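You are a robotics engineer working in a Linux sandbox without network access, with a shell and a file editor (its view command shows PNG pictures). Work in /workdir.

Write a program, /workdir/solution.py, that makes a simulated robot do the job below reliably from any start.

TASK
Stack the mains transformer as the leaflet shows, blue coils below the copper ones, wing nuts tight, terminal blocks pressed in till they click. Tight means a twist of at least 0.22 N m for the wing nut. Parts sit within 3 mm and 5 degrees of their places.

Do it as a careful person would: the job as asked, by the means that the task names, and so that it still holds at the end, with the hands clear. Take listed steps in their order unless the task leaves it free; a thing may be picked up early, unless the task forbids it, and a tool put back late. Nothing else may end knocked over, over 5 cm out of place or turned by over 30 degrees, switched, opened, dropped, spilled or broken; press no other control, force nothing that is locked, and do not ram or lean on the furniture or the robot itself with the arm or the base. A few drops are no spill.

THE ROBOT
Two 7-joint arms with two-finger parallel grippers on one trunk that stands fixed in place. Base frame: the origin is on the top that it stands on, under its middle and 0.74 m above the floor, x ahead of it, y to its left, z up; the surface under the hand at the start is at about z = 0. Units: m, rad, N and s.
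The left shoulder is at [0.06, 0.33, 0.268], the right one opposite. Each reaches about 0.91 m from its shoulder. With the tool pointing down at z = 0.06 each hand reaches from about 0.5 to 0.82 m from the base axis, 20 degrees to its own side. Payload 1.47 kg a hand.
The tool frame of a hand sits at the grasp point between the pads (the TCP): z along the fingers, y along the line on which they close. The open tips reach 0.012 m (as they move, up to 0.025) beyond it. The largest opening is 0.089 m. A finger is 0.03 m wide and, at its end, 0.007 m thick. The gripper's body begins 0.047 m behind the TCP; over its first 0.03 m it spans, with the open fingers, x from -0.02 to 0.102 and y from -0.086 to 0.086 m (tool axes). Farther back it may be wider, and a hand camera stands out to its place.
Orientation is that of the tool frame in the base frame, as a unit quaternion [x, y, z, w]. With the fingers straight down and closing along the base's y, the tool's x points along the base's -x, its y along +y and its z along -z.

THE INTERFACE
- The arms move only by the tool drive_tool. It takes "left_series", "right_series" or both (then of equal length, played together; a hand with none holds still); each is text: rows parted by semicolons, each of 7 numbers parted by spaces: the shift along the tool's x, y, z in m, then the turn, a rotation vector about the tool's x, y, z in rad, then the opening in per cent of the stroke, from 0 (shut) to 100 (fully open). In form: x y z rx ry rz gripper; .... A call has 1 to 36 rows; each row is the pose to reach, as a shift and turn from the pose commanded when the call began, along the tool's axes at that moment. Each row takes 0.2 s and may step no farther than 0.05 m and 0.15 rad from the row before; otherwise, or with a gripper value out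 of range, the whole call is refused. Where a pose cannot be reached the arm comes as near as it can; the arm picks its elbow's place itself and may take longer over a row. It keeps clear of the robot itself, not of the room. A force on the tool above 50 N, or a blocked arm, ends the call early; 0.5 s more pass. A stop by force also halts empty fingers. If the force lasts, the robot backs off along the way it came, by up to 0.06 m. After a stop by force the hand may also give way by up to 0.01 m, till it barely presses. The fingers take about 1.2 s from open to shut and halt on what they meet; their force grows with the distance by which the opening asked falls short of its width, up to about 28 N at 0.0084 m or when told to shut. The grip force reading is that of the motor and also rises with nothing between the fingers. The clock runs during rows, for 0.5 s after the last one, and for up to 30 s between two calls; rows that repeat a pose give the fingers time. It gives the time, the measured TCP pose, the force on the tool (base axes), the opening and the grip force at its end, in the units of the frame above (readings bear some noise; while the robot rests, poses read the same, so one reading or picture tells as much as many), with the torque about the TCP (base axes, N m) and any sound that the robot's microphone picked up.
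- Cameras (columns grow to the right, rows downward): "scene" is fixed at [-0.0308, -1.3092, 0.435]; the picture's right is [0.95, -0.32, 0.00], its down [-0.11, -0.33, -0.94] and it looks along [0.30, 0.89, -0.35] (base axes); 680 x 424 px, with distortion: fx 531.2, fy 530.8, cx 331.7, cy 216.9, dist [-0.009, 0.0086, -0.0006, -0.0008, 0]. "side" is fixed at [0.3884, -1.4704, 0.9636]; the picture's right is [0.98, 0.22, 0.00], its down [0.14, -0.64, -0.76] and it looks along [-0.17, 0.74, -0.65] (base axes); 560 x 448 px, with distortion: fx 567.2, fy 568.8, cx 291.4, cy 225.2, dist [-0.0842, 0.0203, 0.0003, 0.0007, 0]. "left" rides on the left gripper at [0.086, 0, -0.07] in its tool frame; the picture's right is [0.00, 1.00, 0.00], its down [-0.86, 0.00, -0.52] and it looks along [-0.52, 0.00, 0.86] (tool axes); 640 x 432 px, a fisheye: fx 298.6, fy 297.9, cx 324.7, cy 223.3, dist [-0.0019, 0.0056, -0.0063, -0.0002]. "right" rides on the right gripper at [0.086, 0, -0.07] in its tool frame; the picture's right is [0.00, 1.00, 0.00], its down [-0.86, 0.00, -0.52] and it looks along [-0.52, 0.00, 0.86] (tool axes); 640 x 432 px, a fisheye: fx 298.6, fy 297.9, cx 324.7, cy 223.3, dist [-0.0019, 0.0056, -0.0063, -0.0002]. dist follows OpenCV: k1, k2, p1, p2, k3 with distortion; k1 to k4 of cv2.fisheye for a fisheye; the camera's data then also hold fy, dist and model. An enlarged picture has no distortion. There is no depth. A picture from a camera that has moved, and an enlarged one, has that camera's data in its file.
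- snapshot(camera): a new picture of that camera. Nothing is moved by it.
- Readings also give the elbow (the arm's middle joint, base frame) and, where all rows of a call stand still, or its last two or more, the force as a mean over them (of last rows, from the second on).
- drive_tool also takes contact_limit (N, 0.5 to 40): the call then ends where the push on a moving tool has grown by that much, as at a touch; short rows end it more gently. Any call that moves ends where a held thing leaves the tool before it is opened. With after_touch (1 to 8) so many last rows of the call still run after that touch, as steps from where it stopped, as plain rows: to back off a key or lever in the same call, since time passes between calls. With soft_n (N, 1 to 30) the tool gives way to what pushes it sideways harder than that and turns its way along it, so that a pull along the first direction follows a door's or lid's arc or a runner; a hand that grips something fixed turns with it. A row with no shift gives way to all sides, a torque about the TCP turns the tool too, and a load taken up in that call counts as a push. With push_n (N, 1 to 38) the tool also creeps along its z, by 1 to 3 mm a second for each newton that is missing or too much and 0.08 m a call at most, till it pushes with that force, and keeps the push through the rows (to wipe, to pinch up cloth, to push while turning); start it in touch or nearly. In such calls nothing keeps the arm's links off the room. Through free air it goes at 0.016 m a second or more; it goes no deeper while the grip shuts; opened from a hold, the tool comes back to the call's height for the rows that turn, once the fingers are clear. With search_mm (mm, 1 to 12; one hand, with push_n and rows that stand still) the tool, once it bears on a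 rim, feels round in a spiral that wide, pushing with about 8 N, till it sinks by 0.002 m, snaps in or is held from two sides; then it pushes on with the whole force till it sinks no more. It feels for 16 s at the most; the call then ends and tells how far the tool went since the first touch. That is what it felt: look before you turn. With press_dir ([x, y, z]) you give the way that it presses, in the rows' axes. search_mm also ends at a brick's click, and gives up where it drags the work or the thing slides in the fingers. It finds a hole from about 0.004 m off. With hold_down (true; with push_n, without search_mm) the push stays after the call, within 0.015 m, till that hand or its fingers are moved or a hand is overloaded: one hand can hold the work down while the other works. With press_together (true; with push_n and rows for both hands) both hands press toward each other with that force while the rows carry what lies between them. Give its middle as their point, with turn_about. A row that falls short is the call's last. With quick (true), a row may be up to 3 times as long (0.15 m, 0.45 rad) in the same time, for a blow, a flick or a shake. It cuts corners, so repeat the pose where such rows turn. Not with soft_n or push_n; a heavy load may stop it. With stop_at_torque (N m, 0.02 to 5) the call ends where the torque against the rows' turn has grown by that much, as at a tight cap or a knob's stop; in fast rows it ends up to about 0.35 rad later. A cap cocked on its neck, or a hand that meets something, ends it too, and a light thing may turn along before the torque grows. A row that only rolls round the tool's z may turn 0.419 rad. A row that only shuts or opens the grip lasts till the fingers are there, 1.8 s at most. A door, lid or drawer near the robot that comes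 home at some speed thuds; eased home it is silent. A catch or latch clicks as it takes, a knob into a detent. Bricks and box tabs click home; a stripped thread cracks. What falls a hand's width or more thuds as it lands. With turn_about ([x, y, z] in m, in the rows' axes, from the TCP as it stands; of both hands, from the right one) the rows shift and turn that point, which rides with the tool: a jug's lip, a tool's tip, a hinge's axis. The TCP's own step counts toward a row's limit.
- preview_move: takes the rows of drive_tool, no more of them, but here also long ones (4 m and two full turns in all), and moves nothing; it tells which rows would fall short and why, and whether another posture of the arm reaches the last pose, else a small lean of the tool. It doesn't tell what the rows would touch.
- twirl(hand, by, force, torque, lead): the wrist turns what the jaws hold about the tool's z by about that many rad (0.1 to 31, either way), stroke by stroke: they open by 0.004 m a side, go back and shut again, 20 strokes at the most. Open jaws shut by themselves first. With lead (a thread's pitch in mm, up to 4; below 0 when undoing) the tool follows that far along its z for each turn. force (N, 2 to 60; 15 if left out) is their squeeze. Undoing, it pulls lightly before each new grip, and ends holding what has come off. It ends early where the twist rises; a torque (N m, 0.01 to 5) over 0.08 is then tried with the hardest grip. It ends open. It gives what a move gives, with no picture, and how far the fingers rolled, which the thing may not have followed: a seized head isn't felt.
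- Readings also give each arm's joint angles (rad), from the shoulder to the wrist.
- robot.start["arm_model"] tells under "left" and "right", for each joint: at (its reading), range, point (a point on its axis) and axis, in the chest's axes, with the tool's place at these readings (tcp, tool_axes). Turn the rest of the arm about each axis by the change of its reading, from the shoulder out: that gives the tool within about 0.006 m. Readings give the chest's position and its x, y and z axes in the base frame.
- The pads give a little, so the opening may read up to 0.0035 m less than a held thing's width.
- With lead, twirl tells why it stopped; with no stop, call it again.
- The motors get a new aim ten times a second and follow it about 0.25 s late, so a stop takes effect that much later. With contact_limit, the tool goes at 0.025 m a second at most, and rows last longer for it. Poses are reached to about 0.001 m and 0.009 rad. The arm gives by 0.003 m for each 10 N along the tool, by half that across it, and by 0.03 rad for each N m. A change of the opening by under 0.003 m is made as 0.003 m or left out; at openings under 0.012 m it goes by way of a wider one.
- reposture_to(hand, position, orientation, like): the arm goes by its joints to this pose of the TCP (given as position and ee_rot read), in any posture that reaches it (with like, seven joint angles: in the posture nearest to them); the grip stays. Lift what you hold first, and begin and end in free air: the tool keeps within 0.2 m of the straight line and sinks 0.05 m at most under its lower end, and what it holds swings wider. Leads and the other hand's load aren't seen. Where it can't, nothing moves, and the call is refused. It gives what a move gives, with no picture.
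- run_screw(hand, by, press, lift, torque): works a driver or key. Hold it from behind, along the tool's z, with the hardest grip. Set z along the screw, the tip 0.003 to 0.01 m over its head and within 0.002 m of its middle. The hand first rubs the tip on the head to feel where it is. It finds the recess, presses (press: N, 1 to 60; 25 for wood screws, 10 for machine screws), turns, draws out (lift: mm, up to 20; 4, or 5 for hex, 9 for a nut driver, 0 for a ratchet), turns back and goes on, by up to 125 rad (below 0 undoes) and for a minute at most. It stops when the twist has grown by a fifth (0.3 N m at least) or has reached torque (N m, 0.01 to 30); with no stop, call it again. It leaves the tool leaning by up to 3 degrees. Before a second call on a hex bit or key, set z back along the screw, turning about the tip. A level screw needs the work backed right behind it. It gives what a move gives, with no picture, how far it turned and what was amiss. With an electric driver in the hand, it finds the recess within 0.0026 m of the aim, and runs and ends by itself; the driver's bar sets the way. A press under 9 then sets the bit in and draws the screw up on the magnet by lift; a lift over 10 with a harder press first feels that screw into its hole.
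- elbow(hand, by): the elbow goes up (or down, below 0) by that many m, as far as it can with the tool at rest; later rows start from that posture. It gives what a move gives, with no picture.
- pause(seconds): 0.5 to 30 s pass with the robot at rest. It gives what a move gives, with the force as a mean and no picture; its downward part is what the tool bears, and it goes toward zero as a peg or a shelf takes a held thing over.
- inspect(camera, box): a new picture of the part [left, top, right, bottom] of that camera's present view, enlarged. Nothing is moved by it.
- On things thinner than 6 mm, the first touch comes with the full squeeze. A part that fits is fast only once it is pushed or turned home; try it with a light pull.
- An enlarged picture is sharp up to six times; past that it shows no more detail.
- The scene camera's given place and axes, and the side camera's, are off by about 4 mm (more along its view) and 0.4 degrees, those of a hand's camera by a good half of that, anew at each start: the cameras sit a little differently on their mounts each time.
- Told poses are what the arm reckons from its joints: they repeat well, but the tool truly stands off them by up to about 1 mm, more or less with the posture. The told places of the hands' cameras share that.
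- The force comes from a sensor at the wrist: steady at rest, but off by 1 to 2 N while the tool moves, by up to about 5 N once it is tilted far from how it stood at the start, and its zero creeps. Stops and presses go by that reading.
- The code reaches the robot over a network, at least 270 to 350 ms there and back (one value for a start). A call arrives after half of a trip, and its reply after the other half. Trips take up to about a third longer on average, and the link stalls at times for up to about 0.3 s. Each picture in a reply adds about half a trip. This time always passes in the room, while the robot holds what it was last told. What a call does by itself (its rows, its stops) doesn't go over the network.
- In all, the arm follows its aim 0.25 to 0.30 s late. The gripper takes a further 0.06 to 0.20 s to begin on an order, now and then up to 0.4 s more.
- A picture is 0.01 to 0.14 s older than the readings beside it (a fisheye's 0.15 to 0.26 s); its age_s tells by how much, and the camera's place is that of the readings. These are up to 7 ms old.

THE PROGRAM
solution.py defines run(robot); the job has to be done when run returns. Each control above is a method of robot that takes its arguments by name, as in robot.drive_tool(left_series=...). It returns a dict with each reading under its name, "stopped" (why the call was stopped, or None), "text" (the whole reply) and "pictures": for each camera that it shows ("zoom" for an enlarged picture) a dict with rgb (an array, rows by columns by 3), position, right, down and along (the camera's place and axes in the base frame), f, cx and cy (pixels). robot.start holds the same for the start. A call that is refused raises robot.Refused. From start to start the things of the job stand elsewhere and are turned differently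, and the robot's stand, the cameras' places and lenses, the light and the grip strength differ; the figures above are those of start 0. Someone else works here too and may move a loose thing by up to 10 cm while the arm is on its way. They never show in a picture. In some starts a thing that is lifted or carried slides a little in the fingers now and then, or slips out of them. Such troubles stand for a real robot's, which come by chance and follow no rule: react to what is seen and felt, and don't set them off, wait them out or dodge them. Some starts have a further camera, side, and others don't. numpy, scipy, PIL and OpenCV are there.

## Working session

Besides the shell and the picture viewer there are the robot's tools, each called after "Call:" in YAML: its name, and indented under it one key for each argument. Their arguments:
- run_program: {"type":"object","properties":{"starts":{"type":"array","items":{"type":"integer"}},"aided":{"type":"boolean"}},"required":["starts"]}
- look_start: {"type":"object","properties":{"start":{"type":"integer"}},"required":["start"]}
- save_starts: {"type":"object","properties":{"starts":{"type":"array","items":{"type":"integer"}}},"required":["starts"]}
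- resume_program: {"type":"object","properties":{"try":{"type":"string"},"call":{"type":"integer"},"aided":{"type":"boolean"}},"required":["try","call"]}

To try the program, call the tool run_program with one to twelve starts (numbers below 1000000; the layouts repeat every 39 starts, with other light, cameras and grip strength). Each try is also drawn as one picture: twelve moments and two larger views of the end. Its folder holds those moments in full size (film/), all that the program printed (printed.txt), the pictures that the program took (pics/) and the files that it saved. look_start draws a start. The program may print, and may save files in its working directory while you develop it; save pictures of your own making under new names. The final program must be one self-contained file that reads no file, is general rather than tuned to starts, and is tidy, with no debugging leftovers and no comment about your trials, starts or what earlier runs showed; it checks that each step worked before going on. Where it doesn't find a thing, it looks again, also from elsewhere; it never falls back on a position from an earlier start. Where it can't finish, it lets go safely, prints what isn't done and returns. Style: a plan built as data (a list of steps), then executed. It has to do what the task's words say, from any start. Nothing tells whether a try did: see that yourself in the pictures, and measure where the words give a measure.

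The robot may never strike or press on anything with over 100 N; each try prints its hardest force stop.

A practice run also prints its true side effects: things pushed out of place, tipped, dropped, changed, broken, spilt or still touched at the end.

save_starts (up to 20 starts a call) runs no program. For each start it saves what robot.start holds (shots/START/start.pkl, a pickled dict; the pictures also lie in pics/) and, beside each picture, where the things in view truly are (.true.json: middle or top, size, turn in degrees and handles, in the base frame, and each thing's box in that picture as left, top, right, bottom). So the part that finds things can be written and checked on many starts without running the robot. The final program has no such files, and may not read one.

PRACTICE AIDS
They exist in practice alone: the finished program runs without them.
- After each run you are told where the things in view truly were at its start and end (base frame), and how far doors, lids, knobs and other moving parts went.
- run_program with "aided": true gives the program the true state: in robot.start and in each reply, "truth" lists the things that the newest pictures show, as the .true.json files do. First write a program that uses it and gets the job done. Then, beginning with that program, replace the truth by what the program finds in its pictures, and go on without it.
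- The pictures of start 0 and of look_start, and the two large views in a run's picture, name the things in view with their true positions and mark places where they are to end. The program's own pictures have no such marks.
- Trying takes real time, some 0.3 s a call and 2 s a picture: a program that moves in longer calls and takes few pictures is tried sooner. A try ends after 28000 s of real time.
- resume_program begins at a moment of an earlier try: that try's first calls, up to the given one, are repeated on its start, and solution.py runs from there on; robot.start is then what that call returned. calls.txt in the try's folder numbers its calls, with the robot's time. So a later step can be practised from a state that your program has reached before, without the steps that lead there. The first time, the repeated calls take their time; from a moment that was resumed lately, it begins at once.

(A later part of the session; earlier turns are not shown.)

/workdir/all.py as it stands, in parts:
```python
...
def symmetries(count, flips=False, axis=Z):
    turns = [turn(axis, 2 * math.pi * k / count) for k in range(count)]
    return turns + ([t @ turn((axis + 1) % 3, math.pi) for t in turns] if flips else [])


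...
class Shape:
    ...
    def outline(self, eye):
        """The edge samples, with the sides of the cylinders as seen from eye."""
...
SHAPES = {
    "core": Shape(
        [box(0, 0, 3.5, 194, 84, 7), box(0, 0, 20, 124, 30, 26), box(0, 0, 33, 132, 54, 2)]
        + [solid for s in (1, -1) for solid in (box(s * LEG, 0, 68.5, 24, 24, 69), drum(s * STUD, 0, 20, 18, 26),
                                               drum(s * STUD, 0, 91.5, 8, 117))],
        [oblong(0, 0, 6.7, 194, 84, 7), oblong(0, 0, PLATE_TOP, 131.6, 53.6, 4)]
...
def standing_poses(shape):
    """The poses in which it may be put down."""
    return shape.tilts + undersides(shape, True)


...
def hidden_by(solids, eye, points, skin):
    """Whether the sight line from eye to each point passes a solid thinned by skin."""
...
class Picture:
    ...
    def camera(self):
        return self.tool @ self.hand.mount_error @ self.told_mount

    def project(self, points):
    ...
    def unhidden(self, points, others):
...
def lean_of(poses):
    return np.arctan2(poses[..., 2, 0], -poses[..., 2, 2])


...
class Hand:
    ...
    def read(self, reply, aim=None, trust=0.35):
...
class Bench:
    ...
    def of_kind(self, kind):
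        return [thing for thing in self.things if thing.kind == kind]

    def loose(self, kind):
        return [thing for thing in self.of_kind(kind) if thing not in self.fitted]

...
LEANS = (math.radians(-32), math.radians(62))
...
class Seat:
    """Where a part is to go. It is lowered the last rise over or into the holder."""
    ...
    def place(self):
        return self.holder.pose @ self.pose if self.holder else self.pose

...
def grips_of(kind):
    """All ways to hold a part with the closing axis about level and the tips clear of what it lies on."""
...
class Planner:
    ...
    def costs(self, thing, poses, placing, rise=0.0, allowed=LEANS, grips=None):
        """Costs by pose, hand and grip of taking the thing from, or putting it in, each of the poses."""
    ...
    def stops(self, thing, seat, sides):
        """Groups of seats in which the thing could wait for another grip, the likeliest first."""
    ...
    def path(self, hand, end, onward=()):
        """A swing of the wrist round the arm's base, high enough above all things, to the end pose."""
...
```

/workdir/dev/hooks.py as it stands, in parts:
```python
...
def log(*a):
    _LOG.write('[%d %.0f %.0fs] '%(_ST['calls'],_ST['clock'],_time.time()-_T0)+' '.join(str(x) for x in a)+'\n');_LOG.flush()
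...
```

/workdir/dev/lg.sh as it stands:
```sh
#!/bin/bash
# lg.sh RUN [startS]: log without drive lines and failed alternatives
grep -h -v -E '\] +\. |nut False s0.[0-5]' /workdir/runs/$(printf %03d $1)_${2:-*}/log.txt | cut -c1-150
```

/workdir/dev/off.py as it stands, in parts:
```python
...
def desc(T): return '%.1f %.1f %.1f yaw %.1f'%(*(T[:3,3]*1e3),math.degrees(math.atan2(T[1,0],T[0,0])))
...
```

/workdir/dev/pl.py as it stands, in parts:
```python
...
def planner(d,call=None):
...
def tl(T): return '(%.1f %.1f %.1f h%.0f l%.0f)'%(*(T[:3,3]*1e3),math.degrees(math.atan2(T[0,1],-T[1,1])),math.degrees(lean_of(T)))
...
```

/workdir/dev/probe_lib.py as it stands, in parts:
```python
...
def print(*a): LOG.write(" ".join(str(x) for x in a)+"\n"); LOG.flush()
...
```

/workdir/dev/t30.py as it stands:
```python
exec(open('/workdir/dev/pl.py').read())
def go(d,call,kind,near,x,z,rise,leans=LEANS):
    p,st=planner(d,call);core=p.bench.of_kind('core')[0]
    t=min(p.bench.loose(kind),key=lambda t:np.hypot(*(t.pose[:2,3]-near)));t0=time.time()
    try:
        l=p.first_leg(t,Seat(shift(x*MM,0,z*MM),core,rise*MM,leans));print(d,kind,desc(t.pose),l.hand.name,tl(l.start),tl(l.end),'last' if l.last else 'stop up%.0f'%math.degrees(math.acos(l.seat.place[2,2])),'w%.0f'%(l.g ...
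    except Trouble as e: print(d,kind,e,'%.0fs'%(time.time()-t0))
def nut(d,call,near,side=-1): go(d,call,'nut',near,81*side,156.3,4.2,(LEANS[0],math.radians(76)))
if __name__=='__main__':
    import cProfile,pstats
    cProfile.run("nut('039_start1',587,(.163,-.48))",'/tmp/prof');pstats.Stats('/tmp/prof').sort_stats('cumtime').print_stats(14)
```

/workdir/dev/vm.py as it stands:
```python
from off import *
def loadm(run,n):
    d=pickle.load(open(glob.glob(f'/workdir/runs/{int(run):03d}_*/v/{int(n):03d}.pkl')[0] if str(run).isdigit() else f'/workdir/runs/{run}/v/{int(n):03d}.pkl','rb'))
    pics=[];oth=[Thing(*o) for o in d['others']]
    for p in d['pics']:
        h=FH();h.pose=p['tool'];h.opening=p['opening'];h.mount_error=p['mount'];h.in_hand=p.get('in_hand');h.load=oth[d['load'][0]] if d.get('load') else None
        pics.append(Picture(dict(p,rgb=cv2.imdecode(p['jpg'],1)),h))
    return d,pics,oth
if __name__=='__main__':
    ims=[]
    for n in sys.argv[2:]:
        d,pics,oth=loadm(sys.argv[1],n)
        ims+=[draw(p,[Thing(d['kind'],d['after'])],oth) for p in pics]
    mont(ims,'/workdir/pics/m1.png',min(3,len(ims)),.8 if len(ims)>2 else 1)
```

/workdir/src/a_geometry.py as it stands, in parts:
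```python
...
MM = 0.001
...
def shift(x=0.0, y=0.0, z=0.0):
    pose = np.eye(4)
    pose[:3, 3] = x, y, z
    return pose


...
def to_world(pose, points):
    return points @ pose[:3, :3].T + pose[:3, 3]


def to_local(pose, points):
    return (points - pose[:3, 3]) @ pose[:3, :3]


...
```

Call:
run_program:
  starts: [45,49,39,41,43,46,48,50,51,53,55,56]

```text
start 45: the program ran to its end; ended at 1786 s after 866 calls; force stops 0; side effects: none; picture: runs/042_start45/film.png
truly, at the start (base frame, m): transformer core middle [0.37, -0.293, 0.075], turned 10.0 degrees; iron yoke middle [0.424, -0.106, 0.012], turned -86.0 degrees; clamp bar middle [0.216, -0.241, 0.016], turned -99.0 degrees; fibre spacer middle [0.249, -0.011, 0.02], turned -86.0 degrees; primary coil middle [0.13, -0.069, 0.014], turned 73.0 degrees; fibre spacer middle [0.255, -0.094, 0.02], turned -86.0 degrees; secondary coil middle [0.14, -0.486, 0.014], turned -44.0 degrees; stud sleeve middle [0.388, -0.45, 0.057], turned -103.0 degrees; steel washer middle [0.261, -0.421, 0.02], turned -103.0 degrees; fibre spacer middle [0.333, -0.005, 0.02], turned -86.0 degrees; primary coil middle [0.356, 0.167, 0.014], turned -84.0 degrees; fibre spacer middle [0.339, -0.088, 0.02], turned -86.0 degrees; secondary coil middle [0.496, -0.674, 0.014], turned -91.0 degrees; stud sleeve middle [0.361, -0.567, 0.057], turned -103.0 degrees; steel washer middle [0.234, -0.538, 0.02], turned -103.0 degrees; wing nut middle [0.406, -0.641, 0.008], turned -28.0 degrees
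truly, at the end (base frame, m): transformer core middle [0.37, -0.292, 0.075], turned 10.0 degrees; iron yoke middle [0.37, -0.292, 0.115], turned -170.0 degrees; clamp bar middle [0.371, -0.293, 0.131], turned 10.0 degrees; fibre spacer middle [0.332, -0.299, 0.071], turned -170.0 degrees; primary coil middle [0.408, -0.286, 0.054], turned 100.0 degrees; fibre spacer middle [0.334, -0.3, 0.037], turned -170.0 degrees; secondary coil middle [0.408, -0.286, 0.088], turned -170.0 degrees; stud sleeve middle [0.45, -0.278, 0.081], turned -77.0 degrees; steel washer middle [0.45, -0.278, 0.137], turned -58.0 degrees; fibre spacer middle [0.408, -0.286, 0.071], turned -170.0 degrees; primary coil middle [0.333, -0.3, 0.054], turned 100.0 degrees; fibre spacer middle [0.408, -0.285, 0.037], turned -80.0 degrees; secondary coil middle [0.333, -0.3, 0.088], turned -80.0 degrees; stud sleeve middle [0.291, -0.308, 0.081], turned -49.0 degrees; steel washer middle [0.291, -0.306, 0.137], turned -78.0 degrees; wing nut middle [0.29, -0.307, 0.149], turned -29.0 degrees
the terminal lies a little differently; trying again
the terminal lies a little differently; trying again
the terminal lies a little differently; trying again

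start 49: the program ran to its end; ended at 2132 s after 951 calls; force stops 0; side effects: none; picture: runs/042_start49/film.png
truly, at the start (base frame, m): transformer core middle [0.36, -0.135, 0.075], turned 80.0 degrees; iron yoke middle [0.451, 0.183, 0.012], turned 159.0 degrees; clamp bar middle [0.231, -0.164, 0.016], turned -80.0 degrees; fibre spacer middle [0.256, 0.109, 0.02], turned -88.0 degrees; primary coil middle [0.121, 0.042, 0.014], turned 147.0 degrees; fibre spacer middle [0.26, 0.025, 0.02], turned -88.0 degrees; secondary coil middle [0.104, -0.501, 0.014], turned 156.0 degrees; stud sleeve middle [0.385, -0.34, 0.057], turned -90.0 degrees; steel washer middle [0.255, -0.34, 0.02], turned -90.0 degrees; fibre spacer middle [0.34, 0.112, 0.02], turned -88.0 degrees; primary coil middle [0.336, 0.293, 0.014], turned -61.0 degrees; fibre spacer middle [0.344, 0.029, 0.02], turned -88.0 degrees; secondary coil middle [0.219, -0.566, 0.014], turned -66.0 degrees; stud sleeve middle [0.385, -0.46, 0.057], turned -90.0 degrees; steel washer middle [0.255, -0.46, 0.02], turned -90.0 degrees; wing nut middle [0.471, -0.392, 0.008], turned 161.0 degrees
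truly, at the end (base frame, m): transformer core middle [0.36, -0.135, 0.075], turned 80.0 degrees; iron yoke middle [0.361, -0.136, 0.115], turned 80.0 degrees; clamp bar middle [0.361, -0.135, 0.131], turned -100.0 degrees; fibre spacer middle [0.354, -0.172, 0.071], turned 79.0 degrees; primary coil middle [0.367, -0.097, 0.054], turned 80.0 degrees; fibre spacer middle [0.353, -0.173, 0.037], turned -100.0 degrees; secondary coil middle [0.367, -0.097, 0.088], turned 80.0 degrees; stud sleeve middle [0.374, -0.056, 0.081], turned -55.0 degrees; steel washer middle [0.374, -0.055, 0.137], turned -55.0 degrees; fibre spacer middle [0.367, -0.098, 0.071], turned -100.0 degrees; primary coil middle [0.354, -0.173, 0.054], turned 170.0 degrees; fibre spacer middle [0.367, -0.098, 0.037], turned -100.0 degrees; secondary coil middle [0.353, -0.173, 0.088], turned 80.0 degrees; stud sleeve middle [0.346, -0.215, 0.081], turned -49.0 degrees; steel washer middle [0.345, -0.215, 0.137], turned -50.0 degrees; wing nut middle [0.346, -0.215, 0.149], turned -105.0 degrees
the terminal lies a little differently; trying again
the fingers did not close on the terminal; trying again
the terminal is not where it was; looking for it
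the terminal lies a little differently; trying again

start 39: the program ran to its end; ended at 2827 s after 1287 calls; force stops 0; side effects: none; picture: runs/042_start39/film.png
truly, at the start (base frame, m): transformer core middle [0.422, -0.393, 0.075], turned 94.0 degrees; iron yoke middle [0.138, -0.065, 0.012], turned -20.0 degrees; clamp bar middle [0.186, -0.334, 0.016], turned -110.0 degrees; fibre spacer middle [0.337, -0.035, 0.02], turned -117.0 degrees; primary coil middle [0.51, 0.037, 0.014], turned 101.0 degrees; fibre spacer middle [0.299, -0.11, 0.02], turned -117.0 degrees; secondary coil middle [0.374, -0.798, 0.014], turned 50.0 degrees; stud sleeve middle [0.297, -0.556, 0.057], turned -99.0 degrees; steel washer middle [0.168, -0.535, 0.02], turned -99.0 degrees; fibre spacer middle [0.412, -0.073, 0.02], turned -117.0 degrees; primary coil middle [0.083, -0.224, 0.014], turned -27.0 degrees; fibre spacer middle [0.374, -0.148, 0.02], turned -117.0 degrees; secondary coil middle [0.167, -0.792, 0.014], turned -158.0 degrees; stud sleeve middle [0.277, -0.675, 0.057], turned -99.0 degrees; steel washer middle [0.149, -0.653, 0.02], turned -99.0 degrees; wing nut middle [0.281, -0.266, 0.008], turned -124.0 degrees
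truly, at the end (base frame, m): transformer core middle [0.422, -0.393, 0.075], turned 94.0 degrees; iron yoke middle [0.422, -0.392, 0.115], turned -86.0 degrees; clamp bar middle [0.422, -0.393, 0.131], turned 94.0 degrees; fibre spacer middle [0.425, -0.43, 0.071], turned 94.0 degrees; primary coil middle [0.425, -0.43, 0.054], turned 4.0 degrees; fibre spacer middle [0.425, -0.43, 0.037], turned 94.0 degrees; secondary coil middle [0.419, -0.354, 0.088], turned 4.0 degrees; stud sleeve middle [0.417, -0.312, 0.081], turned -51.0 degrees; steel washer middle [0.416, -0.311, 0.137], turned -62.0 degrees; fibre spacer middle [0.419, -0.354, 0.071], turned -86.0 degrees; primary coil middle [0.42, -0.355, 0.054], turned 4.0 degrees; fibre spacer middle [0.42, -0.354, 0.037], turned -86.0 degrees; secondary coil middle [0.425, -0.431, 0.088], turned -176.0 degrees; stud sleeve middle [0.428, -0.473, 0.081], turned -64.0 degrees; steel washer middle [0.427, -0.474, 0.137], turned -110.0 degrees; wing nut middle [0.416, -0.312, 0.149], turned -11.0 degrees
the yoke is not where it was; looking for it
the yoke is not where it was; looking for it
the yoke is not where it was; looking for it
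the yoke is not where it was; looking for it
the yoke is not where it was; looking for it
the yoke is not where it was; looking for it
the yoke is not where it was; looking for it
the yoke is not where it was; looking for it
the yoke is not where it was; looking for it
the yoke is not where it was; looking for it
the terminal lies a little differently; trying again
the terminal lies a little differently; trying again

start 41: the program ran to its end; ended at 1880 s after 866 calls; force stops 0; side effects: none; picture: runs/042_start41/film.png
truly, at the start (base frame, m): transformer core middle [0.335, -0.024, 0.075], turned -91.0 degrees; iron yoke middle [0.183, 0.233, 0.012], turned 104.0 degrees; clamp bar middle [0.225, -0.063, 0.016], turned -109.0 degrees; fibre spacer middle [0.271, 0.226, 0.02], turned -91.0 degrees; primary coil middle [0.312, 0.361, 0.014], turned 99.0 degrees; fibre spacer middle [0.269, 0.142, 0.02], turned -91.0 degrees; secondary coil middle [0.57, -0.291, 0.014], turned -158.0 degrees; stud sleeve middle [0.39, -0.249, 0.057], turned -84.0 degrees; steel washer middle [0.261, -0.262, 0.02], turned -84.0 degrees; fibre spacer middle [0.355, 0.224, 0.02], turned -91.0 degrees; primary coil middle [0.449, 0.305, 0.014], turned 105.0 degrees; fibre spacer middle [0.353, 0.14, 0.02], turned -91.0 degrees; secondary coil middle [0.316, -0.472, 0.014], turned -47.0 degrees; stud sleeve middle [0.402, -0.369, 0.057], turned -84.0 degrees; steel washer middle [0.273, -0.382, 0.02], turned -84.0 degrees; wing nut middle [0.198, -0.213, 0.008], turned -20.0 degrees
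truly, at the end (base frame, m): transformer core middle [0.335, -0.024, 0.075], turned -90.0 degrees; iron yoke middle [0.335, -0.025, 0.115], turned -90.0 degrees; clamp bar middle [0.335, -0.025, 0.131], turned -91.0 degrees; fibre spacer middle [0.334, -0.062, 0.071], turned 90.0 degrees; primary coil middle [0.334, -0.063, 0.054], turned 0.0 degrees; fibre spacer middle [0.335, -0.062, 0.037], turned 90.0 degrees; secondary coil middle [0.335, 0.014, 0.088], turned -90.0 degrees; stud sleeve middle [0.335, 0.056, 0.081], turned -41.0 degrees; steel washer middle [0.335, 0.057, 0.137], turned -129.0 degrees; fibre spacer middle [0.336, 0.014, 0.071], turned -90.0 degrees; primary coil middle [0.335, 0.014, 0.054], turned 180.0 degrees; fibre spacer middle [0.336, 0.014, 0.037], turned -90.0 degrees; secondary coil middle [0.335, -0.063, 0.088], turned 89.0 degrees; stud sleeve middle [0.333, -0.105, 0.081], turned -40.0 degrees; steel washer middle [0.334, -0.105, 0.137], turned -37.0 degrees; wing nut middle [0.335, 0.057, 0.149], turned 25.0 degrees
the terminal lies a little differently; trying again
the terminal lies a little differently; trying again

start 43: the program ran to its end; ended at 2656 s after 1267 calls; force stops 0; side effects: none; picture: runs/042_start43/film.png
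truly, at the start (base frame, m): transformer core middle [0.328, -0.074, 0.075], turned -80.0 degrees; iron yoke middle [0.419, -0.131, 0.012], turned 85.0 degrees; clamp bar middle [0.195, -0.048, 0.016], turned -94.0 degrees; fibre spacer middle [0.332, 0.166, 0.02], turned -88.0 degrees; primary coil middle [0.117, 0.164, 0.014], turned 4.0 degrees; fibre spacer middle [0.336, 0.082, 0.02], turned -88.0 degrees; secondary coil middle [0.112, -0.415, 0.014], turned -77.0 degrees; stud sleeve middle [0.403, -0.269, 0.057], turned -91.0 degrees; steel washer middle [0.274, -0.266, 0.02], turned -91.0 degrees; fibre spacer middle [0.416, 0.17, 0.02], turned -88.0 degrees; primary coil middle [0.482, 0.296, 0.014], turned -38.0 degrees; fibre spacer middle [0.42, 0.086, 0.02], turned -88.0 degrees; secondary coil middle [0.079, -0.228, 0.014], turned -83.0 degrees; stud sleeve middle [0.401, -0.389, 0.057], turned -91.0 degrees; steel washer middle [0.271, -0.386, 0.02], turned -91.0 degrees; wing nut middle [0.142, -0.177, 0.008], turned -85.0 degrees
truly, at the end (base frame, m): transformer core middle [0.328, -0.074, 0.075], turned -80.0 degrees; iron yoke middle [0.329, -0.074, 0.115], turned -80.0 degrees; clamp bar middle [0.328, -0.074, 0.131], turned -80.0 degrees; fibre spacer middle [0.322, -0.036, 0.071], turned -80.0 degrees; primary coil middle [0.322, -0.037, 0.054], turned -170.0 degrees; fibre spacer middle [0.322, -0.037, 0.037], turned -80.0 degrees; secondary coil middle [0.335, -0.112, 0.088], turned 100.0 degrees; stud sleeve middle [0.313, 0.005, 0.081], turned -52.0 degrees; steel washer middle [0.314, 0.005, 0.137], turned -124.0 degrees; fibre spacer middle [0.335, -0.112, 0.071], turned -80.0 degrees; primary coil middle [0.335, -0.111,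 0.054], turned 100.0 degrees; fibre spacer middle [0.335, -0.112, 0.037], turned -80.0 degrees; secondary coil middle [0.321, -0.037, 0.088], turned -80.0 degrees; stud sleeve middle [0.342, -0.154, 0.081], turned -48.0 degrees; steel washer middle [0.343, -0.154, 0.137], turned -31.0 degrees; wing nut middle [0.314, 0.005, 0.149], turned -88.0 degrees
the fingers did not close on the blue coil; trying again
the blue coil is not where it was; looking for it
the copper coil stops short of its seat; trying again
the copper coil stops short of its seat; trying again
the yoke stops short of its seat; trying again
the yoke stops short of its seat; trying again
the terminal lies a little differently; trying again
the terminal lies a little differently; trying again
the terminal slipped from the fingers; looking for it
the terminal lies a little differently; trying again
the terminal lies a little differently; trying again
the terminal lies a little differently; trying again

start 46: the program ran to its end; ended at 2280 s after 1028 calls; force stops 0; side effects: none; picture: runs/042_start46/film.png
truly, at the start (base frame, m): transformer core middle [0.388, -0.074, 0.075], turned -169.0 degrees; iron yoke middle [0.437, 0.377, 0.012], turned -14.0 degrees; clamp bar middle [0.212, 0.041, 0.016], turned -103.0 degrees; fibre spacer middle [0.329, 0.146, 0.02], turned -91.0 degrees; primary coil middle [0.382, 0.283, 0.014], turned 37.0 degrees; fibre spacer middle [0.327, 0.062, 0.02], turned -91.0 degrees; secondary coil middle [0.187, -0.444, 0.014], turned 143.0 degrees; stud sleeve middle [0.448, -0.271, 0.057], turned -107.0 degrees; steel washer middle [0.324, -0.233, 0.02], turned -107.0 degrees; fibre spacer middle [0.413, 0.144, 0.02], turned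 -91.0 degrees; primary coil middle [0.195, 0.288, 0.014], turned 30.0 degrees; fibre spacer middle [0.411, 0.06, 0.02], turned -91.0 degrees; secondary coil middle [0.164, -0.168, 0.014], turned -177.0 degrees; stud sleeve middle [0.414, -0.386, 0.057], turned -107.0 degrees; steel washer middle [0.289, -0.348, 0.02], turned -107.0 degrees; wing nut middle [0.295, -0.462, 0.008], turned 164.0 degrees
truly, at the end (base frame, m): transformer core middle [0.388, -0.074, 0.075], turned -169.0 degrees; iron yoke middle [0.388, -0.075, 0.115], turned 11.0 degrees; clamp bar middle [0.388, -0.073, 0.131], turned -169.0 degrees; fibre spacer middle [0.35, -0.082, 0.071], turned 101.0 degrees; primary coil middle [0.425, -0.067, 0.054], turned 102.0 degrees; fibre spacer middle [0.351, -0.082, 0.037], turned 101.0 degrees; secondary coil middle [0.351, -0.082, 0.088], turned -79.0 degrees; stud sleeve middle [0.468, -0.059, 0.081], turned -77.0 degrees; steel washer middle [0.468, -0.059, 0.137], turned -114.0 degrees; fibre spacer middle [0.426, -0.067, 0.071], turned -169.0 degrees; primary coil middle [0.351, -0.082, 0.054], turned -169.0 degrees; fibre spacer middle [0.426, -0.067, 0.037], turned -169.0 degrees; secondary coil middle [0.425, -0.067, 0.088], turned 12.0 degrees; stud sleeve middle [0.308, -0.09, 0.081], turned -51.0 degrees; steel washer middle [0.309, -0.089, 0.137], turned -70.0 degrees; wing nut middle [0.468, -0.058, 0.149], turned -28.0 degrees
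the blue coil is not where it was; looking for it
the fingers did not close on the nut; trying again
the terminal lies a little differently; trying again
the terminal lies a little differently; trying again
the terminal lies a little differently; trying again

start 48: the program ran to its end; ended at 2608 s after 1169 calls; force stops 0; side effects: none; picture: runs/042_start48/film.png
truly, at the start (base frame, m): transformer core middle [0.374, -0.289, 0.075], turned -134.0 degrees; iron yoke middle [0.398, 0.145, 0.012], turned 135.0 degrees; clamp bar middle [0.213, -0.306, 0.016], turned -88.0 degrees; fibre spacer middle [0.373, 0.029, 0.02], turned -98.0 degrees; primary coil middle [0.258, 0.152, 0.014], turned -14.0 degrees; fibre spacer middle [0.362, -0.054, 0.02], turned -98.0 degrees; secondary coil middle [0.118, -0.483, 0.014], turned -136.0 degrees; stud sleeve middle [0.452, -0.493, 0.057], turned -111.0 degrees; steel washer middle [0.33, -0.447, 0.02], turned -111.0 degrees; fibre spacer middle [0.456, 0.018, 0.02], turned -98.0 degrees; primary coil middle [0.14, -0.069, 0.014], turned -121.0 degrees; fibre spacer middle [0.445, -0.065, 0.02], turned -98.0 degrees; secondary coil middle [0.396, -0.699, 0.014], turned 136.0 degrees; stud sleeve middle [0.41, -0.605, 0.057], turned -111.0 degrees; steel washer middle [0.288, -0.559, 0.02], turned -111.0 degrees; wing nut middle [0.168, -0.138, 0.008], turned -157.0 degrees
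truly, at the end (base frame, m): transformer core middle [0.374, -0.289, 0.075], turned -134.0 degrees; iron yoke middle [0.374, -0.289, 0.115], turned 46.0 degrees; clamp bar middle [0.374, -0.289, 0.131], turned -134.0 degrees; fibre spacer middle [0.347, -0.317, 0.071], turned 46.0 degrees; primary coil middle [0.348, -0.317, 0.054], turned 136.0 degrees; fibre spacer middle [0.347, -0.317, 0.037], turned -44.0 degrees; secondary coil middle [0.401, -0.262, 0.088], turned -134.0 degrees; stud sleeve middle [0.43, -0.231, 0.081], turned -63.0 degrees; steel washer middle [0.43, -0.231, 0.137], turned -63.0 degrees; fibre spacer middle [0.4, -0.262, 0.071], turned -134.0 degrees; primary coil middle [0.401, -0.262, 0.054], turned -44.0 degrees; fibre spacer middle [0.399, -0.261, 0.037], turned -44.0 degrees; secondary coil middle [0.347, -0.317, 0.088], turned -134.0 degrees; stud sleeve middle [0.317, -0.347, 0.081], turned -65.0 degrees; steel washer middle [0.318, -0.347, 0.137], turned -80.0 degrees; wing nut middle [0.43, -0.231, 0.149], turned -57.0 degrees
the spacer slipped from the fingers; looking for it
the spacer slipped from the fingers; looking for it
the spacer slipped from the fingers; looking for it
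the blue coil is not where it was; looking for it
the copper coil slipped from the fingers; looking for it
the yoke slipped from the fingers; looking for it
the terminal lies a little differently; trying again
the terminal lies a little differently; trying again
the terminal lies a little differently; trying again
the terminal lies a little differently; trying again

start 50: the program ran to its end; ended at 1897 s after 806 calls; force stops 0; side effects: none; picture: runs/042_start50/film.png
truly, at the start (base frame, m): transformer core middle [0.319, -0.038, 0.075], turned -83.0 degrees; iron yoke middle [0.426, 0.208, 0.012], turned 79.0 degrees; clamp bar middle [0.209, -0.016, 0.016], turned -83.0 degrees; fibre spacer middle [0.227, 0.219, 0.02], turned -91.0 degrees; primary coil middle [0.35, 0.365, 0.014], turned 39.0 degrees; fibre spacer middle [0.226, 0.135, 0.02], turned -91.0 degrees; secondary coil middle [0.082, -0.193, 0.014], turned 127.0 degrees; stud sleeve middle [0.385, -0.203, 0.057], turned -83.0 degrees; steel washer middle [0.257, -0.22, 0.02], turned -83.0 degrees; fibre spacer middle [0.311, 0.218, 0.02], turned -91.0 degrees; primary coil middle [0.427, -0.018, 0.014], turned 65.0 degrees; fibre spacer middle [0.31, 0.134, 0.02], turned -91.0 degrees; secondary coil middle [0.459, -0.439, 0.014], turned 23.0 degrees; stud sleeve middle [0.401, -0.322, 0.057], turned -83.0 degrees; steel washer middle [0.272, -0.339, 0.02], turned -83.0 degrees; wing nut middle [0.248, -0.451, 0.008], turned -91.0 degrees
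truly, at the end (base frame, m): transformer core middle [0.319, -0.038, 0.075], turned -83.0 degrees; iron yoke middle [0.32, -0.037, 0.116], turned 97.0 degrees; clamp bar middle [0.32, -0.038, 0.132], turned -83.0 degrees; fibre spacer middle [0.324, -0.076, 0.071], turned 97.0 degrees; primary coil middle [0.324, -0.075, 0.054], turned -83.0 degrees; fibre spacer middle [0.324, -0.075, 0.037], turned 97.0 degrees; secondary coil middle [0.314, 0.001, 0.088], turned 7.0 degrees; stud sleeve middle [0.309, 0.042, 0.081], turned -46.0 degrees; steel washer middle [0.31, 0.043, 0.137], turned -134.0 degrees; fibre spacer middle [0.315, 0.0, 0.071], turned -83.0 degrees; primary coil middle [0.315, 0.0, 0.054], turned 97.0 degrees; fibre spacer middle [0.315, 0.0, 0.037], turned -83.0 degrees; secondary coil middle [0.324, -0.076, 0.088], turned 97.0 degrees; stud sleeve middle [0.329, -0.119, 0.081], turned -45.0 degrees; steel washer middle [0.329, -0.118, 0.137], turned -43.0 degrees; wing nut middle [0.309, 0.043, 0.149], turned 2.0 degrees
the fingers did not close on the nut; trying again
the nut is not where it was; looking for it
the fingers did not close on the nut; trying again
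Stopped: the nut did not get to its place. Not done: nut, tightening the nuts, terminal, terminal.

start 51: the program ran to its end; ended at 2037 s after 981 calls; force stops 0; side effects: none; picture: runs/042_start51/film.png
truly, at the start (base frame, m): transformer core middle [0.377, -0.283, 0.075], turned 167.0 degrees; iron yoke middle [0.425, -0.088, 0.012], turned 103.0 degrees; clamp bar middle [0.202, -0.248, 0.016], turned -85.0 degrees; fibre spacer middle [0.249, -0.014, 0.02], turned -89.0 degrees; primary coil middle [0.098, -0.131, 0.014], turned 140.0 degrees; fibre spacer middle [0.251, -0.098, 0.02], turned -89.0 degrees; secondary coil middle [0.271, -0.617, 0.014], turned -69.0 degrees; stud sleeve middle [0.359, -0.403, 0.057], turned -86.0 degrees; steel washer middle [0.229, -0.412, 0.02], turned -86.0 degrees; fibre spacer middle [0.333, -0.012, 0.02], turned -89.0 degrees; primary coil middle [0.516, 0.069, 0.014], turned 104.0 degrees; fibre spacer middle [0.335, -0.096, 0.02], turned -89.0 degrees; secondary coil middle [0.123, -0.564, 0.014], turned -52.0 degrees; stud sleeve middle [0.367, -0.523, 0.057], turned -86.0 degrees; steel washer middle [0.237, -0.531, 0.02], turned -86.0 degrees; wing nut middle [0.442, -0.563, 0.008], turned 39.0 degrees
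truly, at the end (base frame, m): transformer core middle [0.377, -0.283, 0.075], turned 167.0 degrees; iron yoke middle [0.377, -0.283, 0.115], turned -13.0 degrees; clamp bar middle [0.376, -0.283, 0.131], turned 167.0 degrees; fibre spacer middle [0.414, -0.292, 0.071], turned 167.0 degrees; primary coil middle [0.339, -0.275, 0.054], turned -103.0 degrees; fibre spacer middle [0.414, -0.292, 0.037], turned 167.0 degrees; secondary coil middle [0.34, -0.275, 0.088], turned -13.0 degrees; stud sleeve middle [0.298, -0.265, 0.081], turned -52.0 degrees; steel washer middle [0.298, -0.264, 0.137], turned -49.0 degrees; fibre spacer middle [0.34, -0.275, 0.071], turned 167.0 degrees; primary coil middle [0.413, -0.291, 0.054], turned 77.0 degrees; fibre spacer middle [0.34, -0.275, 0.037], turned 167.0 degrees; secondary coil middle [0.414, -0.292, 0.088], turned -103.0 degrees; stud sleeve middle [0.455, -0.301, 0.081], turned -55.0 degrees; steel washer middle [0.456, -0.302, 0.137], turned -84.0 degrees; wing nut middle [0.455, -0.301, 0.149], turned -53.0 degrees
the fingers did not close on the blue coil; trying again
the blue coil is not where it was; looking for it
the yoke slipped from the fingers; looking for it
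the nut lies a little differently; trying again
the terminal lies a little differently; trying again
the terminal lies a little differently; trying again

start 53: the program ran to its end; ended at 1830 s after 892 calls; force stops 0; side effects: none; picture: runs/042_start53/film.png
truly, at the start (base frame, m): transformer core middle [0.33, -0.189, 0.075], turned -88.0 degrees; iron yoke middle [0.114, 0.034, 0.012], turned -126.0 degrees; clamp bar middle [0.218, -0.124, 0.016], turned -86.0 degrees; fibre spacer middle [0.268, 0.115, 0.02], turned -77.0 degrees; primary coil middle [0.592, 0.07, 0.014], turned -49.0 degrees; fibre spacer middle [0.288, 0.033, 0.02], turned -77.0 degrees; secondary coil middle [0.532, -0.497, 0.014], turned -140.0 degrees; stud sleeve middle [0.389, -0.339, 0.057], turned -89.0 degrees; steel washer middle [0.259, -0.342, 0.02], turned -89.0 degrees; fibre spacer middle [0.35, 0.134, 0.02], turned -77.0 degrees; primary coil middle [0.262, 0.216, 0.014], turned 10.0 degrees; fibre spacer middle [0.369, 0.053, 0.02], turned -77.0 degrees; secondary coil middle [0.15, -0.556, 0.014], turned -101.0 degrees; stud sleeve middle [0.391, -0.459, 0.057], turned -89.0 degrees; steel washer middle [0.261, -0.462, 0.02], turned -89.0 degrees; wing nut middle [0.409, -0.054, 0.008], turned 69.0 degrees
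truly, at the end (base frame, m): transformer core middle [0.33, -0.189, 0.075], turned -88.0 degrees; iron yoke middle [0.33, -0.189, 0.115], turned -88.0 degrees; clamp bar middle [0.33, -0.188, 0.131], turned -88.0 degrees; fibre spacer middle [0.329, -0.151, 0.071], turned -88.0 degrees; primary coil middle [0.329, -0.15, 0.054], turned -88.0 degrees; fibre spacer middle [0.329, -0.15, 0.037], turned 2.0 degrees; secondary coil middle [0.329, -0.15, 0.088], turned 2.0 degrees; stud sleeve middle [0.327, -0.108, 0.081], turned -57.0 degrees; steel washer middle [0.327, -0.108, 0.137], turned -56.0 degrees; fibre spacer middle [0.332, -0.227, 0.071], turned -88.0 degrees; primary coil middle [0.332, -0.226, 0.054], turned -178.0 degrees; fibre spacer middle [0.332, -0.227, 0.037], turned -88.0 degrees; secondary coil middle [0.332, -0.226, 0.088], turned 2.0 degrees; stud sleeve middle [0.333, -0.269, 0.081], turned -54.0 degrees; steel washer middle [0.333, -0.269, 0.137], turned -38.0 degrees; wing nut middle [0.327, -0.108, 0.149], turned -8.0 degrees
the nut stops short of its seat; trying again
the right arm fell short; trying again
the left arm finds no way there; trying again
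the terminal lies a little differently; trying again
the terminal lies a little differently; trying again

start 55: the program ran to its end; ended at 2035 s after 935 calls; force stops 0; side effects: none; picture: runs/042_start55/film.png
truly, at the start (base frame, m): transformer core middle [0.317, 0.047, 0.075], turned -91.0 degrees; iron yoke middle [0.439, 0.192, 0.012], turned 45.0 degrees; clamp bar middle [0.209, 0.067, 0.016], turned -97.0 degrees; fibre spacer middle [0.203, 0.324, 0.02], turned -101.0 degrees; primary coil middle [0.279, 0.422, 0.014], turned 47.0 degrees; fibre spacer middle [0.187, 0.241, 0.02], turned -101.0 degrees; secondary coil middle [0.038, -0.108, 0.014], turned 36.0 degrees; stud sleeve middle [0.394, -0.111, 0.057], turned -90.0 degrees; steel washer middle [0.264, -0.11, 0.02], turned -90.0 degrees; fibre spacer middle [0.285, 0.308, 0.02], turned -101.0 degrees; primary coil middle [0.53, 0.314, 0.014], turned -47.0 degrees; fibre spacer middle [0.269, 0.226, 0.02], turned -101.0 degrees; secondary coil middle [0.445, -0.394, 0.014], turned -26.0 degrees; stud sleeve middle [0.393, -0.231, 0.057], turned -90.0 degrees; steel washer middle [0.263, -0.23, 0.02], turned -90.0 degrees; wing nut middle [0.203, -0.321, 0.008], turned 83.0 degrees
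truly, at the end (base frame, m): transformer core middle [0.317, 0.047, 0.075], turned -91.0 degrees; iron yoke middle [0.318, 0.048, 0.115], turned 89.0 degrees; clamp bar middle [0.317, 0.048, 0.131], turned -91.0 degrees; fibre spacer middle [0.317, 0.009, 0.071], turned 179.0 degrees; primary coil middle [0.317, 0.009, 0.054], turned 179.0 degrees; fibre spacer middle [0.317, 0.009, 0.037], turned -91.0 degrees; secondary coil middle [0.318, 0.085, 0.088], turned -91.0 degrees; stud sleeve middle [0.318, 0.128, 0.081], turned -60.0 degrees; steel washer middle [0.319, 0.128, 0.137], turned -122.0 degrees; fibre spacer middle [0.318, 0.086, 0.071], turned -92.0 degrees; primary coil middle [0.318, 0.085, 0.054], turned -91.0 degrees; fibre spacer middle [0.318, 0.086, 0.037], turned -91.0 degrees; secondary coil middle [0.316, 0.009, 0.088], turned 89.0 degrees; stud sleeve middle [0.315, -0.034, 0.081], turned -63.0 degrees; steel washer middle [0.316, -0.034, 0.137], turned -152.0 degrees; wing nut middle [0.316, -0.034, 0.149], turned -132.0 degrees
the right arm fell short; trying again
the fingers met something beside the terminal; trying again
the terminal lies a little differently; trying again
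the terminal lies a little differently; trying again

start 56: the program ran to its end; ended at 2270 s after 996 calls; force stops 0; side effects: none; picture: runs/042_start56/film.png
truly, at the start (base frame, m): transformer core middle [0.313, -0.021, 0.075], turned -91.0 degrees; iron yoke middle [0.321, 0.355, 0.012], turned 109.0 degrees; clamp bar middle [0.217, 0.005, 0.016], turned -89.0 degrees; fibre spacer middle [0.231, 0.237, 0.02], turned -83.0 degrees; primary coil middle [0.097, 0.228, 0.014], turned -64.0 degrees; fibre spacer middle [0.241, 0.154, 0.02], turned -83.0 degrees; secondary coil middle [0.167, -0.279, 0.014], turned -35.0 degrees; stud sleeve middle [0.385, -0.172, 0.057], turned -89.0 degrees; steel washer middle [0.255, -0.175, 0.02], turned -89.0 degrees; fibre spacer middle [0.314, 0.248, 0.02], turned -83.0 degrees; primary coil middle [0.234, 0.446, 0.014], turned -13.0 degrees; fibre spacer middle [0.325, 0.164, 0.02], turned -83.0 degrees; secondary coil middle [0.205, -0.423, 0.014], turned -174.0 degrees; stud sleeve middle [0.388, -0.292, 0.057], turned -89.0 degrees; steel washer middle [0.258, -0.295, 0.02], turned -89.0 degrees; wing nut middle [0.419, -0.425, 0.008], turned -68.0 degrees
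truly, at the end (base frame, m): transformer core middle [0.312, -0.021, 0.075], turned -91.0 degrees; iron yoke middle [0.313, -0.021, 0.115], turned 89.0 degrees; clamp bar middle [0.312, -0.021, 0.131], turned -92.0 degrees; fibre spacer middle [0.311, -0.059, 0.071], turned 89.0 degrees; primary coil middle [0.314, 0.016, 0.054], turned -2.0 degrees; fibre spacer middle [0.311, -0.059, 0.037], turned 89.0 degrees; secondary coil middle [0.314, 0.017, 0.088], turned -1.0 degrees; stud sleeve middle [0.315, 0.06, 0.081], turned -58.0 degrees; steel washer middle [0.315, 0.059, 0.137], turned -135.0 degrees; fibre spacer middle [0.314, 0.017, 0.071], turned -92.0 degrees; primary coil middle [0.311, -0.06, 0.054], turned -1.0 degrees; fibre spacer middle [0.314, 0.017, 0.037], turned -91.0 degrees; secondary coil middle [0.312, -0.059, 0.088], turned -1.0 degrees; stud sleeve middle [0.31, -0.102, 0.081], turned -45.0 degrees; steel washer middle [0.31, -0.103, 0.137], turned -150.0 degrees; wing nut middle [0.311, -0.102, 0.149], turned -162.0 degrees
the fingers did not close on the blue coil; trying again
the blue coil is not where it was; looking for it
the terminal lies a little differently; trying again
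the terminal lies a little differently; trying again
```

```bash
cd /workdir; cp -r src src_042; bash dev/lg.sh 42 start50 | grep "LEG nut\|TROUB\|LOCATE\|tighten" | cut -c1-150 | sed 's/^\[\([0-9]*\) [0-9]* [0-9]*s\]/\1/'
```

```text
426 LEG nut (248.3 -450.1 8.0 y-90.1 t0.0) right w39 (240.4 -450.1 28.2 h-0 l-15) -> (426.8 78.3 28.2 h150 l-15) stop 15.0s
444 LEG nut (421.8 84.4 8.0 y60.2 t18.3) right w39 (427.1 83.6 27.5 h-30 l-0) -> (409.1 92.4 26.5 h-49 l62) stop 4.7s
462 LEG nut (419.1 84.9 10.5 y27.2 t0.0) left w39 (419.1 84.9 34.8 h-63 l-0) -> (309.2 42.2 180.1 h-53 l0) last 0.2s
488  > tighten
569 LEG nut (401.9 -502.2 8.0 y15.7 t0.0) right w39 (403.5 -507.9 29.5 h106 l30) -> (393.8 -445.7 28.5 h-30 l-31) stop 3.7s
582 TROUBLE in take : the fingers did not close on the nut
582 LEG nut (402.0 -502.9 8.0 y15.9 t0.0) right w39 (403.4 -507.7 27.3 h-74 l0) -> (492.8 -410.3 26.6 h60 l61) stop 3.3s
585 TROUBLE in take : the nut is not where it was
609 LOCATE#119 nut guess (473.7 -518.0 9.7 y39.4 t17.2) -> (474.0 -517.7 8.0 y39.8 t18.3) slant 0 s0.85 4 views 16s None
609 LEG nut (474.0 -517.7 8.0 y39.8 t18.3) right w39 (475.8 -522.7 27.4 h130 l-0) -> (494.8 -396.8 27.5 h10 l-0) stop 15.2s
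630 LEG nut (499.7 -398.4 8.0 y-80.1 t18.3) right w39 (494.5 -397.4 27.5 h10 l0) -> (494.8 -396.8 27.5 h10 l0) stop 15.6s
647 LEG nut (500.8 -397.8 8.0 y-80.3 t18.3) right w39 (495.5 -396.8 27.5 h10 l0) -> (494.8 -396.8 27.5 h10 l0) stop 15.2s
664 LEG nut (500.4 -398.0 8.0 y-80.7 t18.3) right w39 (495.2 -396.9 27.5 h9 l0) -> (494.8 -396.7 27.5 h9 l0) stop 17.1s
681 LEG nut (500.5 -397.8 8.0 y-80.7 t18.3) right w39 (495.3 -396.7 27.5 h9 l0) -> (494.8 -396.7 27.5 h9 l0) stop 32.5s
697 LEG nut (500.7 -397.8 8.0 y-80.3 t18.3) right w39 (495.4 -396.8 27.5 h10 l0) -> (494.8 -396.7 27.5 h10 l0) stop 30.6s
706 TROUBLE in take : the fingers did not close on the nut
706 LEG nut (500.4 -398.1 8.0 y-80.3 t18.3) right w39 (495.1 -397.1 27.5 h10 l0) -> (435.0 -59.5 27.5 h40 l0) stop 23.1s
722 LEG nut (440.4 -58.2 8.0 y-49.9 t18.3) right w39 (435.4 -60.0 27.5 h40 l0) -> (415.0 -59.5 27.5 h40 l0) stop 27.8s
739 LEG nut (419.8 -58.2 8.0 y-50.0 t18.3) right w39 (414.8 -59.9 27.5 h40 l0) -> (415.0 -59.5 27.5 h40 l0) stop 26.3s
755 LEG nut (420.1 -57.3 8.0 y-50.8 t18.3) right w39 (415.0 -59.0 27.5 h39 l0) -> (414.9 -59.5 27.5 h39 l0) stop 20.6s
771 LEG nut (420.2 -57.8 8.0 y-51.4 t18.3) right w39 (415.1 -59.5 27.5 h39 l0) -> (414.9 -59.4 27.5 h39 l0) stop 16.9s
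788 LEG nut (419.7 -58.2 8.0 y-51.4 t18.3) right w39 (414.7 -59.9 27.5 h39 l0) -> (414.9 -59.4 27.5 h39 l0) stop 16.4s
804 TROUBLE in fit : the nut did not get to its place
```

```bash
cd /workdir && bash dev/lg.sh 42 start39 | grep "yoke" | cut -c1-150 | sed 's/^\[\([0-9]*\) [0-9]* [0-9]*s\]/\1/' | grep -v SEARCH | head -24
```

```text
50 FIND yoke ['(139.6 -63.2 12.0 y160.3 t0.0) 0.65']
281 LEG yoke (139.6 -63.2 12.0 y160.3 t0.0) right w24 (139.6 -63.2 26.7 h-20 l-0) -> (421.8 -392.0 130.0 h-86 l-0) last 0.3s
290   measure#45 yoke False s0.51 (139.6 -63.2 12.0 y160.3 t0.0) moved [0. 0. 0.] 0.0deg
290   measure#46 yoke False s0.51 (139.6 -63.2 12.0 y160.3 t0.0) moved [0. 0. 0.] 0.0deg
290 TROUBLE in take : the yoke is not where it was
319 LOCATE#48 yoke guess (138.0 -63.9 10.2 y159.8 t1.2) -> (138.1 -64.5 12.0 y-20.2 t0.0) slant 0 s0.80 4 views 8s None
319 LEG yoke (138.1 -64.5 12.0 y-20.2 t0.0) right w24 (138.1 -64.5 26.7 h-20 l-0) -> (421.7 -391.8 129.8 h-86 l-0) last 0.1s
332   measure#50 yoke False s0.57 (138.1 -64.5 12.0 y-20.2 t0.0) moved [0. 0. 0.] 0.0deg
332   measure#51 yoke False s0.57 (138.1 -64.5 12.0 y-20.2 t0.0) moved [0. 0. 0.] 0.0deg
332 TROUBLE in take : the yoke is not where it was
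361 LOCATE#53 yoke guess (138.2 -63.8 10.8 y-20.2 t1.3) -> (138.2 -64.4 12.0 y-20.2 t0.0) slant 0 s0.81 4 views 7s None
361 LEG yoke (138.2 -64.4 12.0 y-20.2 t0.0) right w24 (138.2 -64.4 26.7 h-20 l-0) -> (421.9 -391.8 130.0 h-86 l-0) last 0.2s
374   measure#55 yoke False s0.56 (138.2 -64.4 12.0 y-20.2 t0.0) moved [0. 0. 0.] 0.0deg
374   measure#56 yoke False s0.56 (138.2 -64.4 12.0 y-20.2 t0.0) moved [0. 0. 0.] 0.0deg
374 TROUBLE in take : the yoke is not where it was
402 LOCATE#58 yoke guess (138.2 -63.8 10.2 y-20.2 t1.0) -> (138.0 -64.4 12.0 y-20.2 t0.0) slant 0 s0.81 4 views 14s None
402 LEG yoke (138.0 -64.4 12.0 y-20.2 t0.0) right w24 (138.0 -64.4 26.7 h-20 l-0) -> (421.9 -392.0 129.7 h-86 l-0) last 0.3s
415   measure#60 yoke False s0.58 (138.0 -64.4 12.0 y-20.2 t0.0) moved [0. 0. 0.] 0.0deg
415   measure#61 yoke False s0.58 (138.0 -64.4 12.0 y-20.2 t0.0) moved [0. 0. 0.] 0.0deg
415 TROUBLE in take : the yoke is not where it was
443 LOCATE#63 yoke guess (138.1 -64.0 10.6 y-20.2 t1.0) -> (138.1 -64.3 12.0 y-20.2 t0.0) slant 0 s0.79 4 views 8s None
443 LEG yoke (138.1 -64.3 12.0 y-20.2 t0.0) right w24 (138.1 -64.3 26.7 h-20 l-0) -> (422.0 -391.7 130.0 h-86 l-0) last 0.1s
456   measure#65 yoke False s0.55 (138.1 -64.3 12.0 y-20.2 t0.0) moved [0. 0. 0.] 0.0deg
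456   measure#66 yoke False s0.55 (138.1 -64.3 12.0 y-20.2 t0.0) moved [0. 0. 0.] 0.0deg
```

```bash
cd /workdir && python3 dev/vm.py 042_start39 50 && cat > /tmp/a.py <<'E'
exec(open('/workdir/dev/t30.py').read().split("if __name__")[0])
p,st=planner('042_start50',630);t=p.bench.loose('nut')[0];core=p.bench.of_kind('core')[0]
seat=Seat(shift(81*MM,0,156.3*MM),core,4.2*MM,(LEANS[0],math.radians(76)))
print([desc(x.pose) for x in p.bench.of_kind('nut')])
for side in(1,-1):
  seat=Seat(shift(side*81*MM,0,156.3*MM),core,4.2*MM,(LEANS[0],math.radians(76)))
  seats=[replace(seat,pose=seat.pose@s) for s in symmetries(12)]
  ends=p.costs(t,[s.place for s in seats],True,seat.rise,seat.leans);print(desc(seat.place),ends.min((0,2)))
  G=grips_of('nut');print(sorted((round(float(c),1),round(math.degrees(lean_of(seat.place@G[i].tool)))) for i,c in enumerate(ends.min((0,1))) if np.isfinite(c))[:12])
start=p.costs(t,[t.pose],False)[0]
for h,g in zip(*np.where(np.isfinite(start))): print(h,g,round(start[h,g],1),tl(t.pose@G[g].tool))
for k,group in zip(range(4),p.stops(t,seat,standing_poses(t.shape))):
    put=p.costs(t,[s.place for s in group],True);c=(start+put).min((1,2));i=c.argmin();print(desc(group[i].place),c[i],np.isfinite(c).sum())
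E
python3 /tmp/a.py
```

```text
['309.6 42.3 149.2 yaw 2.0', '499.7 -398.4 8.0 yaw -80.1']
309.0 42.4 156.3 yaw 97.3 [0.03 0.04]
[(0.0, 0), (0.0, 0), (0.5, -15), (0.5, -15), (0.6, 15), (0.6, 15), (1.0, -30), (1.0, -30), (1.0, -30), (1.0, -30), (1.0, -30), (1.0, -30)]
329.7 -118.3 156.3 yaw 97.3 [0. 0.]
[(0.0, 0), (0.0, 0), (0.5, -15), (0.5, -15), (0.5, 15), (0.5, 15), (0.9, -30), (0.9, -30), (0.9, -30), (0.9, -30), (1.0, -30), (1.0, -30)]
0 210 7.5 (494.5 -397.6 25.5 h10 l0)
0 211 1.6 (494.5 -397.4 27.5 h10 l0)
500.0 -397.8 12.1 yaw 0.0 inf 0
380.0 -437.8 12.1 yaw 0.0 inf 0
140.0 -197.8 12.1 yaw 0.0 inf 0
280.0 -457.8 12.1 yaw 0.0 inf 0
```

View /workdir/pics/m1.png

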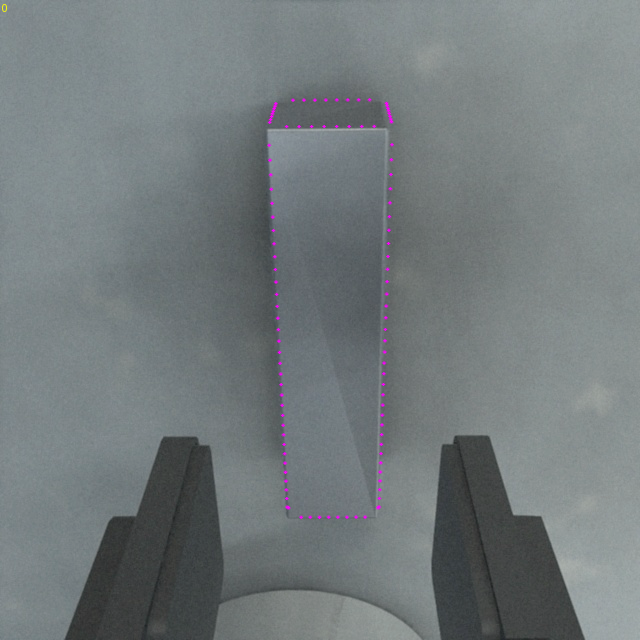

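```bash
cd /workdir && cat > /tmp/a.py <<'E'
import sys;sys.path.insert(0,'/workdir/dev')
from vm import *
d,pics,oth=loadm('042_start39',50);p=pics[0];S=SHAPES['yoke'];pose=d['after']
eye=to_local(pose,p.camera[:3,3]);e=S.outline(eye);print(eye*1e3)
h=hidden_by(S.solids,eye,e[:,:3],.45*MM);u=p.unhidden(to_world(pose,e[:,:3]),oth)
m=(e[:,0]*np.sign(eye[0])>.0495)
print(np.c_[e[m,:3]*1e3,h[m],u[m],p.project(to_world(pose,e[m,:3]))][::3])
E
python3 /tmp/a.py; python3 - <<'E'
import glob,re,collections
R=collections.defaultdict(list)
for f in glob.glob('/workdir/runs/04[12]_*/log.txt')+glob.glob('/workdir/runs/039_*/log.txt'):
    by=collections.defaultdict(list)
    for l in open(f):
        m=re.match(r'\[(\d+) .*measure#(\d+) (.*?) (True|False) s(-?[\d.]+)',l)
        if m: by[(int(m[1]),m[3])].append((float(m[5]),m[2]))
    for (c,k),v in by.items():
        s,n=max(v)
        if s<0.68: R[k].append('%.2f'%s+('(%s:%s)'%(f.split('/')[3].replace('start',''),n) if 0.3<s<0.6 and k!='yoke' else ''))
for k in R: print(k,' '.join(sorted(R[k])))
E
```

```text
[ 84.02  -1.33 154.95]
[[ 49.85  -8.35  11.85   0.     1.   373.8  125.85]
 [ 49.85  -1.19  11.85   0.     1.   336.23 125.99]
 [ 49.85   5.96  11.85   0.     1.   298.67 126.13]
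 [ 49.85  -5.96 -11.85   0.     1.   358.14  99.41]
 [ 49.85   1.19 -11.85   0.     1.   325.32  99.54]
 [ 49.85   8.35 -11.85   0.     1.   292.51  99.67]
 [ 49.85  11.85  -3.58   0.     1.   273.7  108.18]
 [ 49.85  11.85   3.58   0.     1.   271.09 116.16]
 [ 49.85 -11.85  -8.35   0.     1.   386.06 102.79]
 [ 49.85 -11.85  -1.19   0.     1.   388.07 110.34]
 [ 49.85 -11.85   5.96   0.     1.   390.25 118.52]]
copper coil -0.00 0.14 0.62
blue coil -0.00 -0.00 0.00 0.05 0.08 0.15
yoke 0.51 0.52 0.54 0.55 0.56 0.56 0.57 0.58 0.58 0.60 0.60 0.62 0.64 0.65
core 0.47(041_18:150) 0.55(039_1:117) 0.57(041_18:144) 0.57(041_18:153) 0.58(039_1:108) 0.59(039_13:71) 0.59(041_18:139) 0.61 0.62 0.64 0.65 0.65 0.65 0.66 0.66 0.66 0.66 0.67 0.67 0.67 0.67
nut -0.00 0.00 0.08 0.11 0.18 0.24 0.27 0.62
terminal 0.04 0.10
washer 0.64
```

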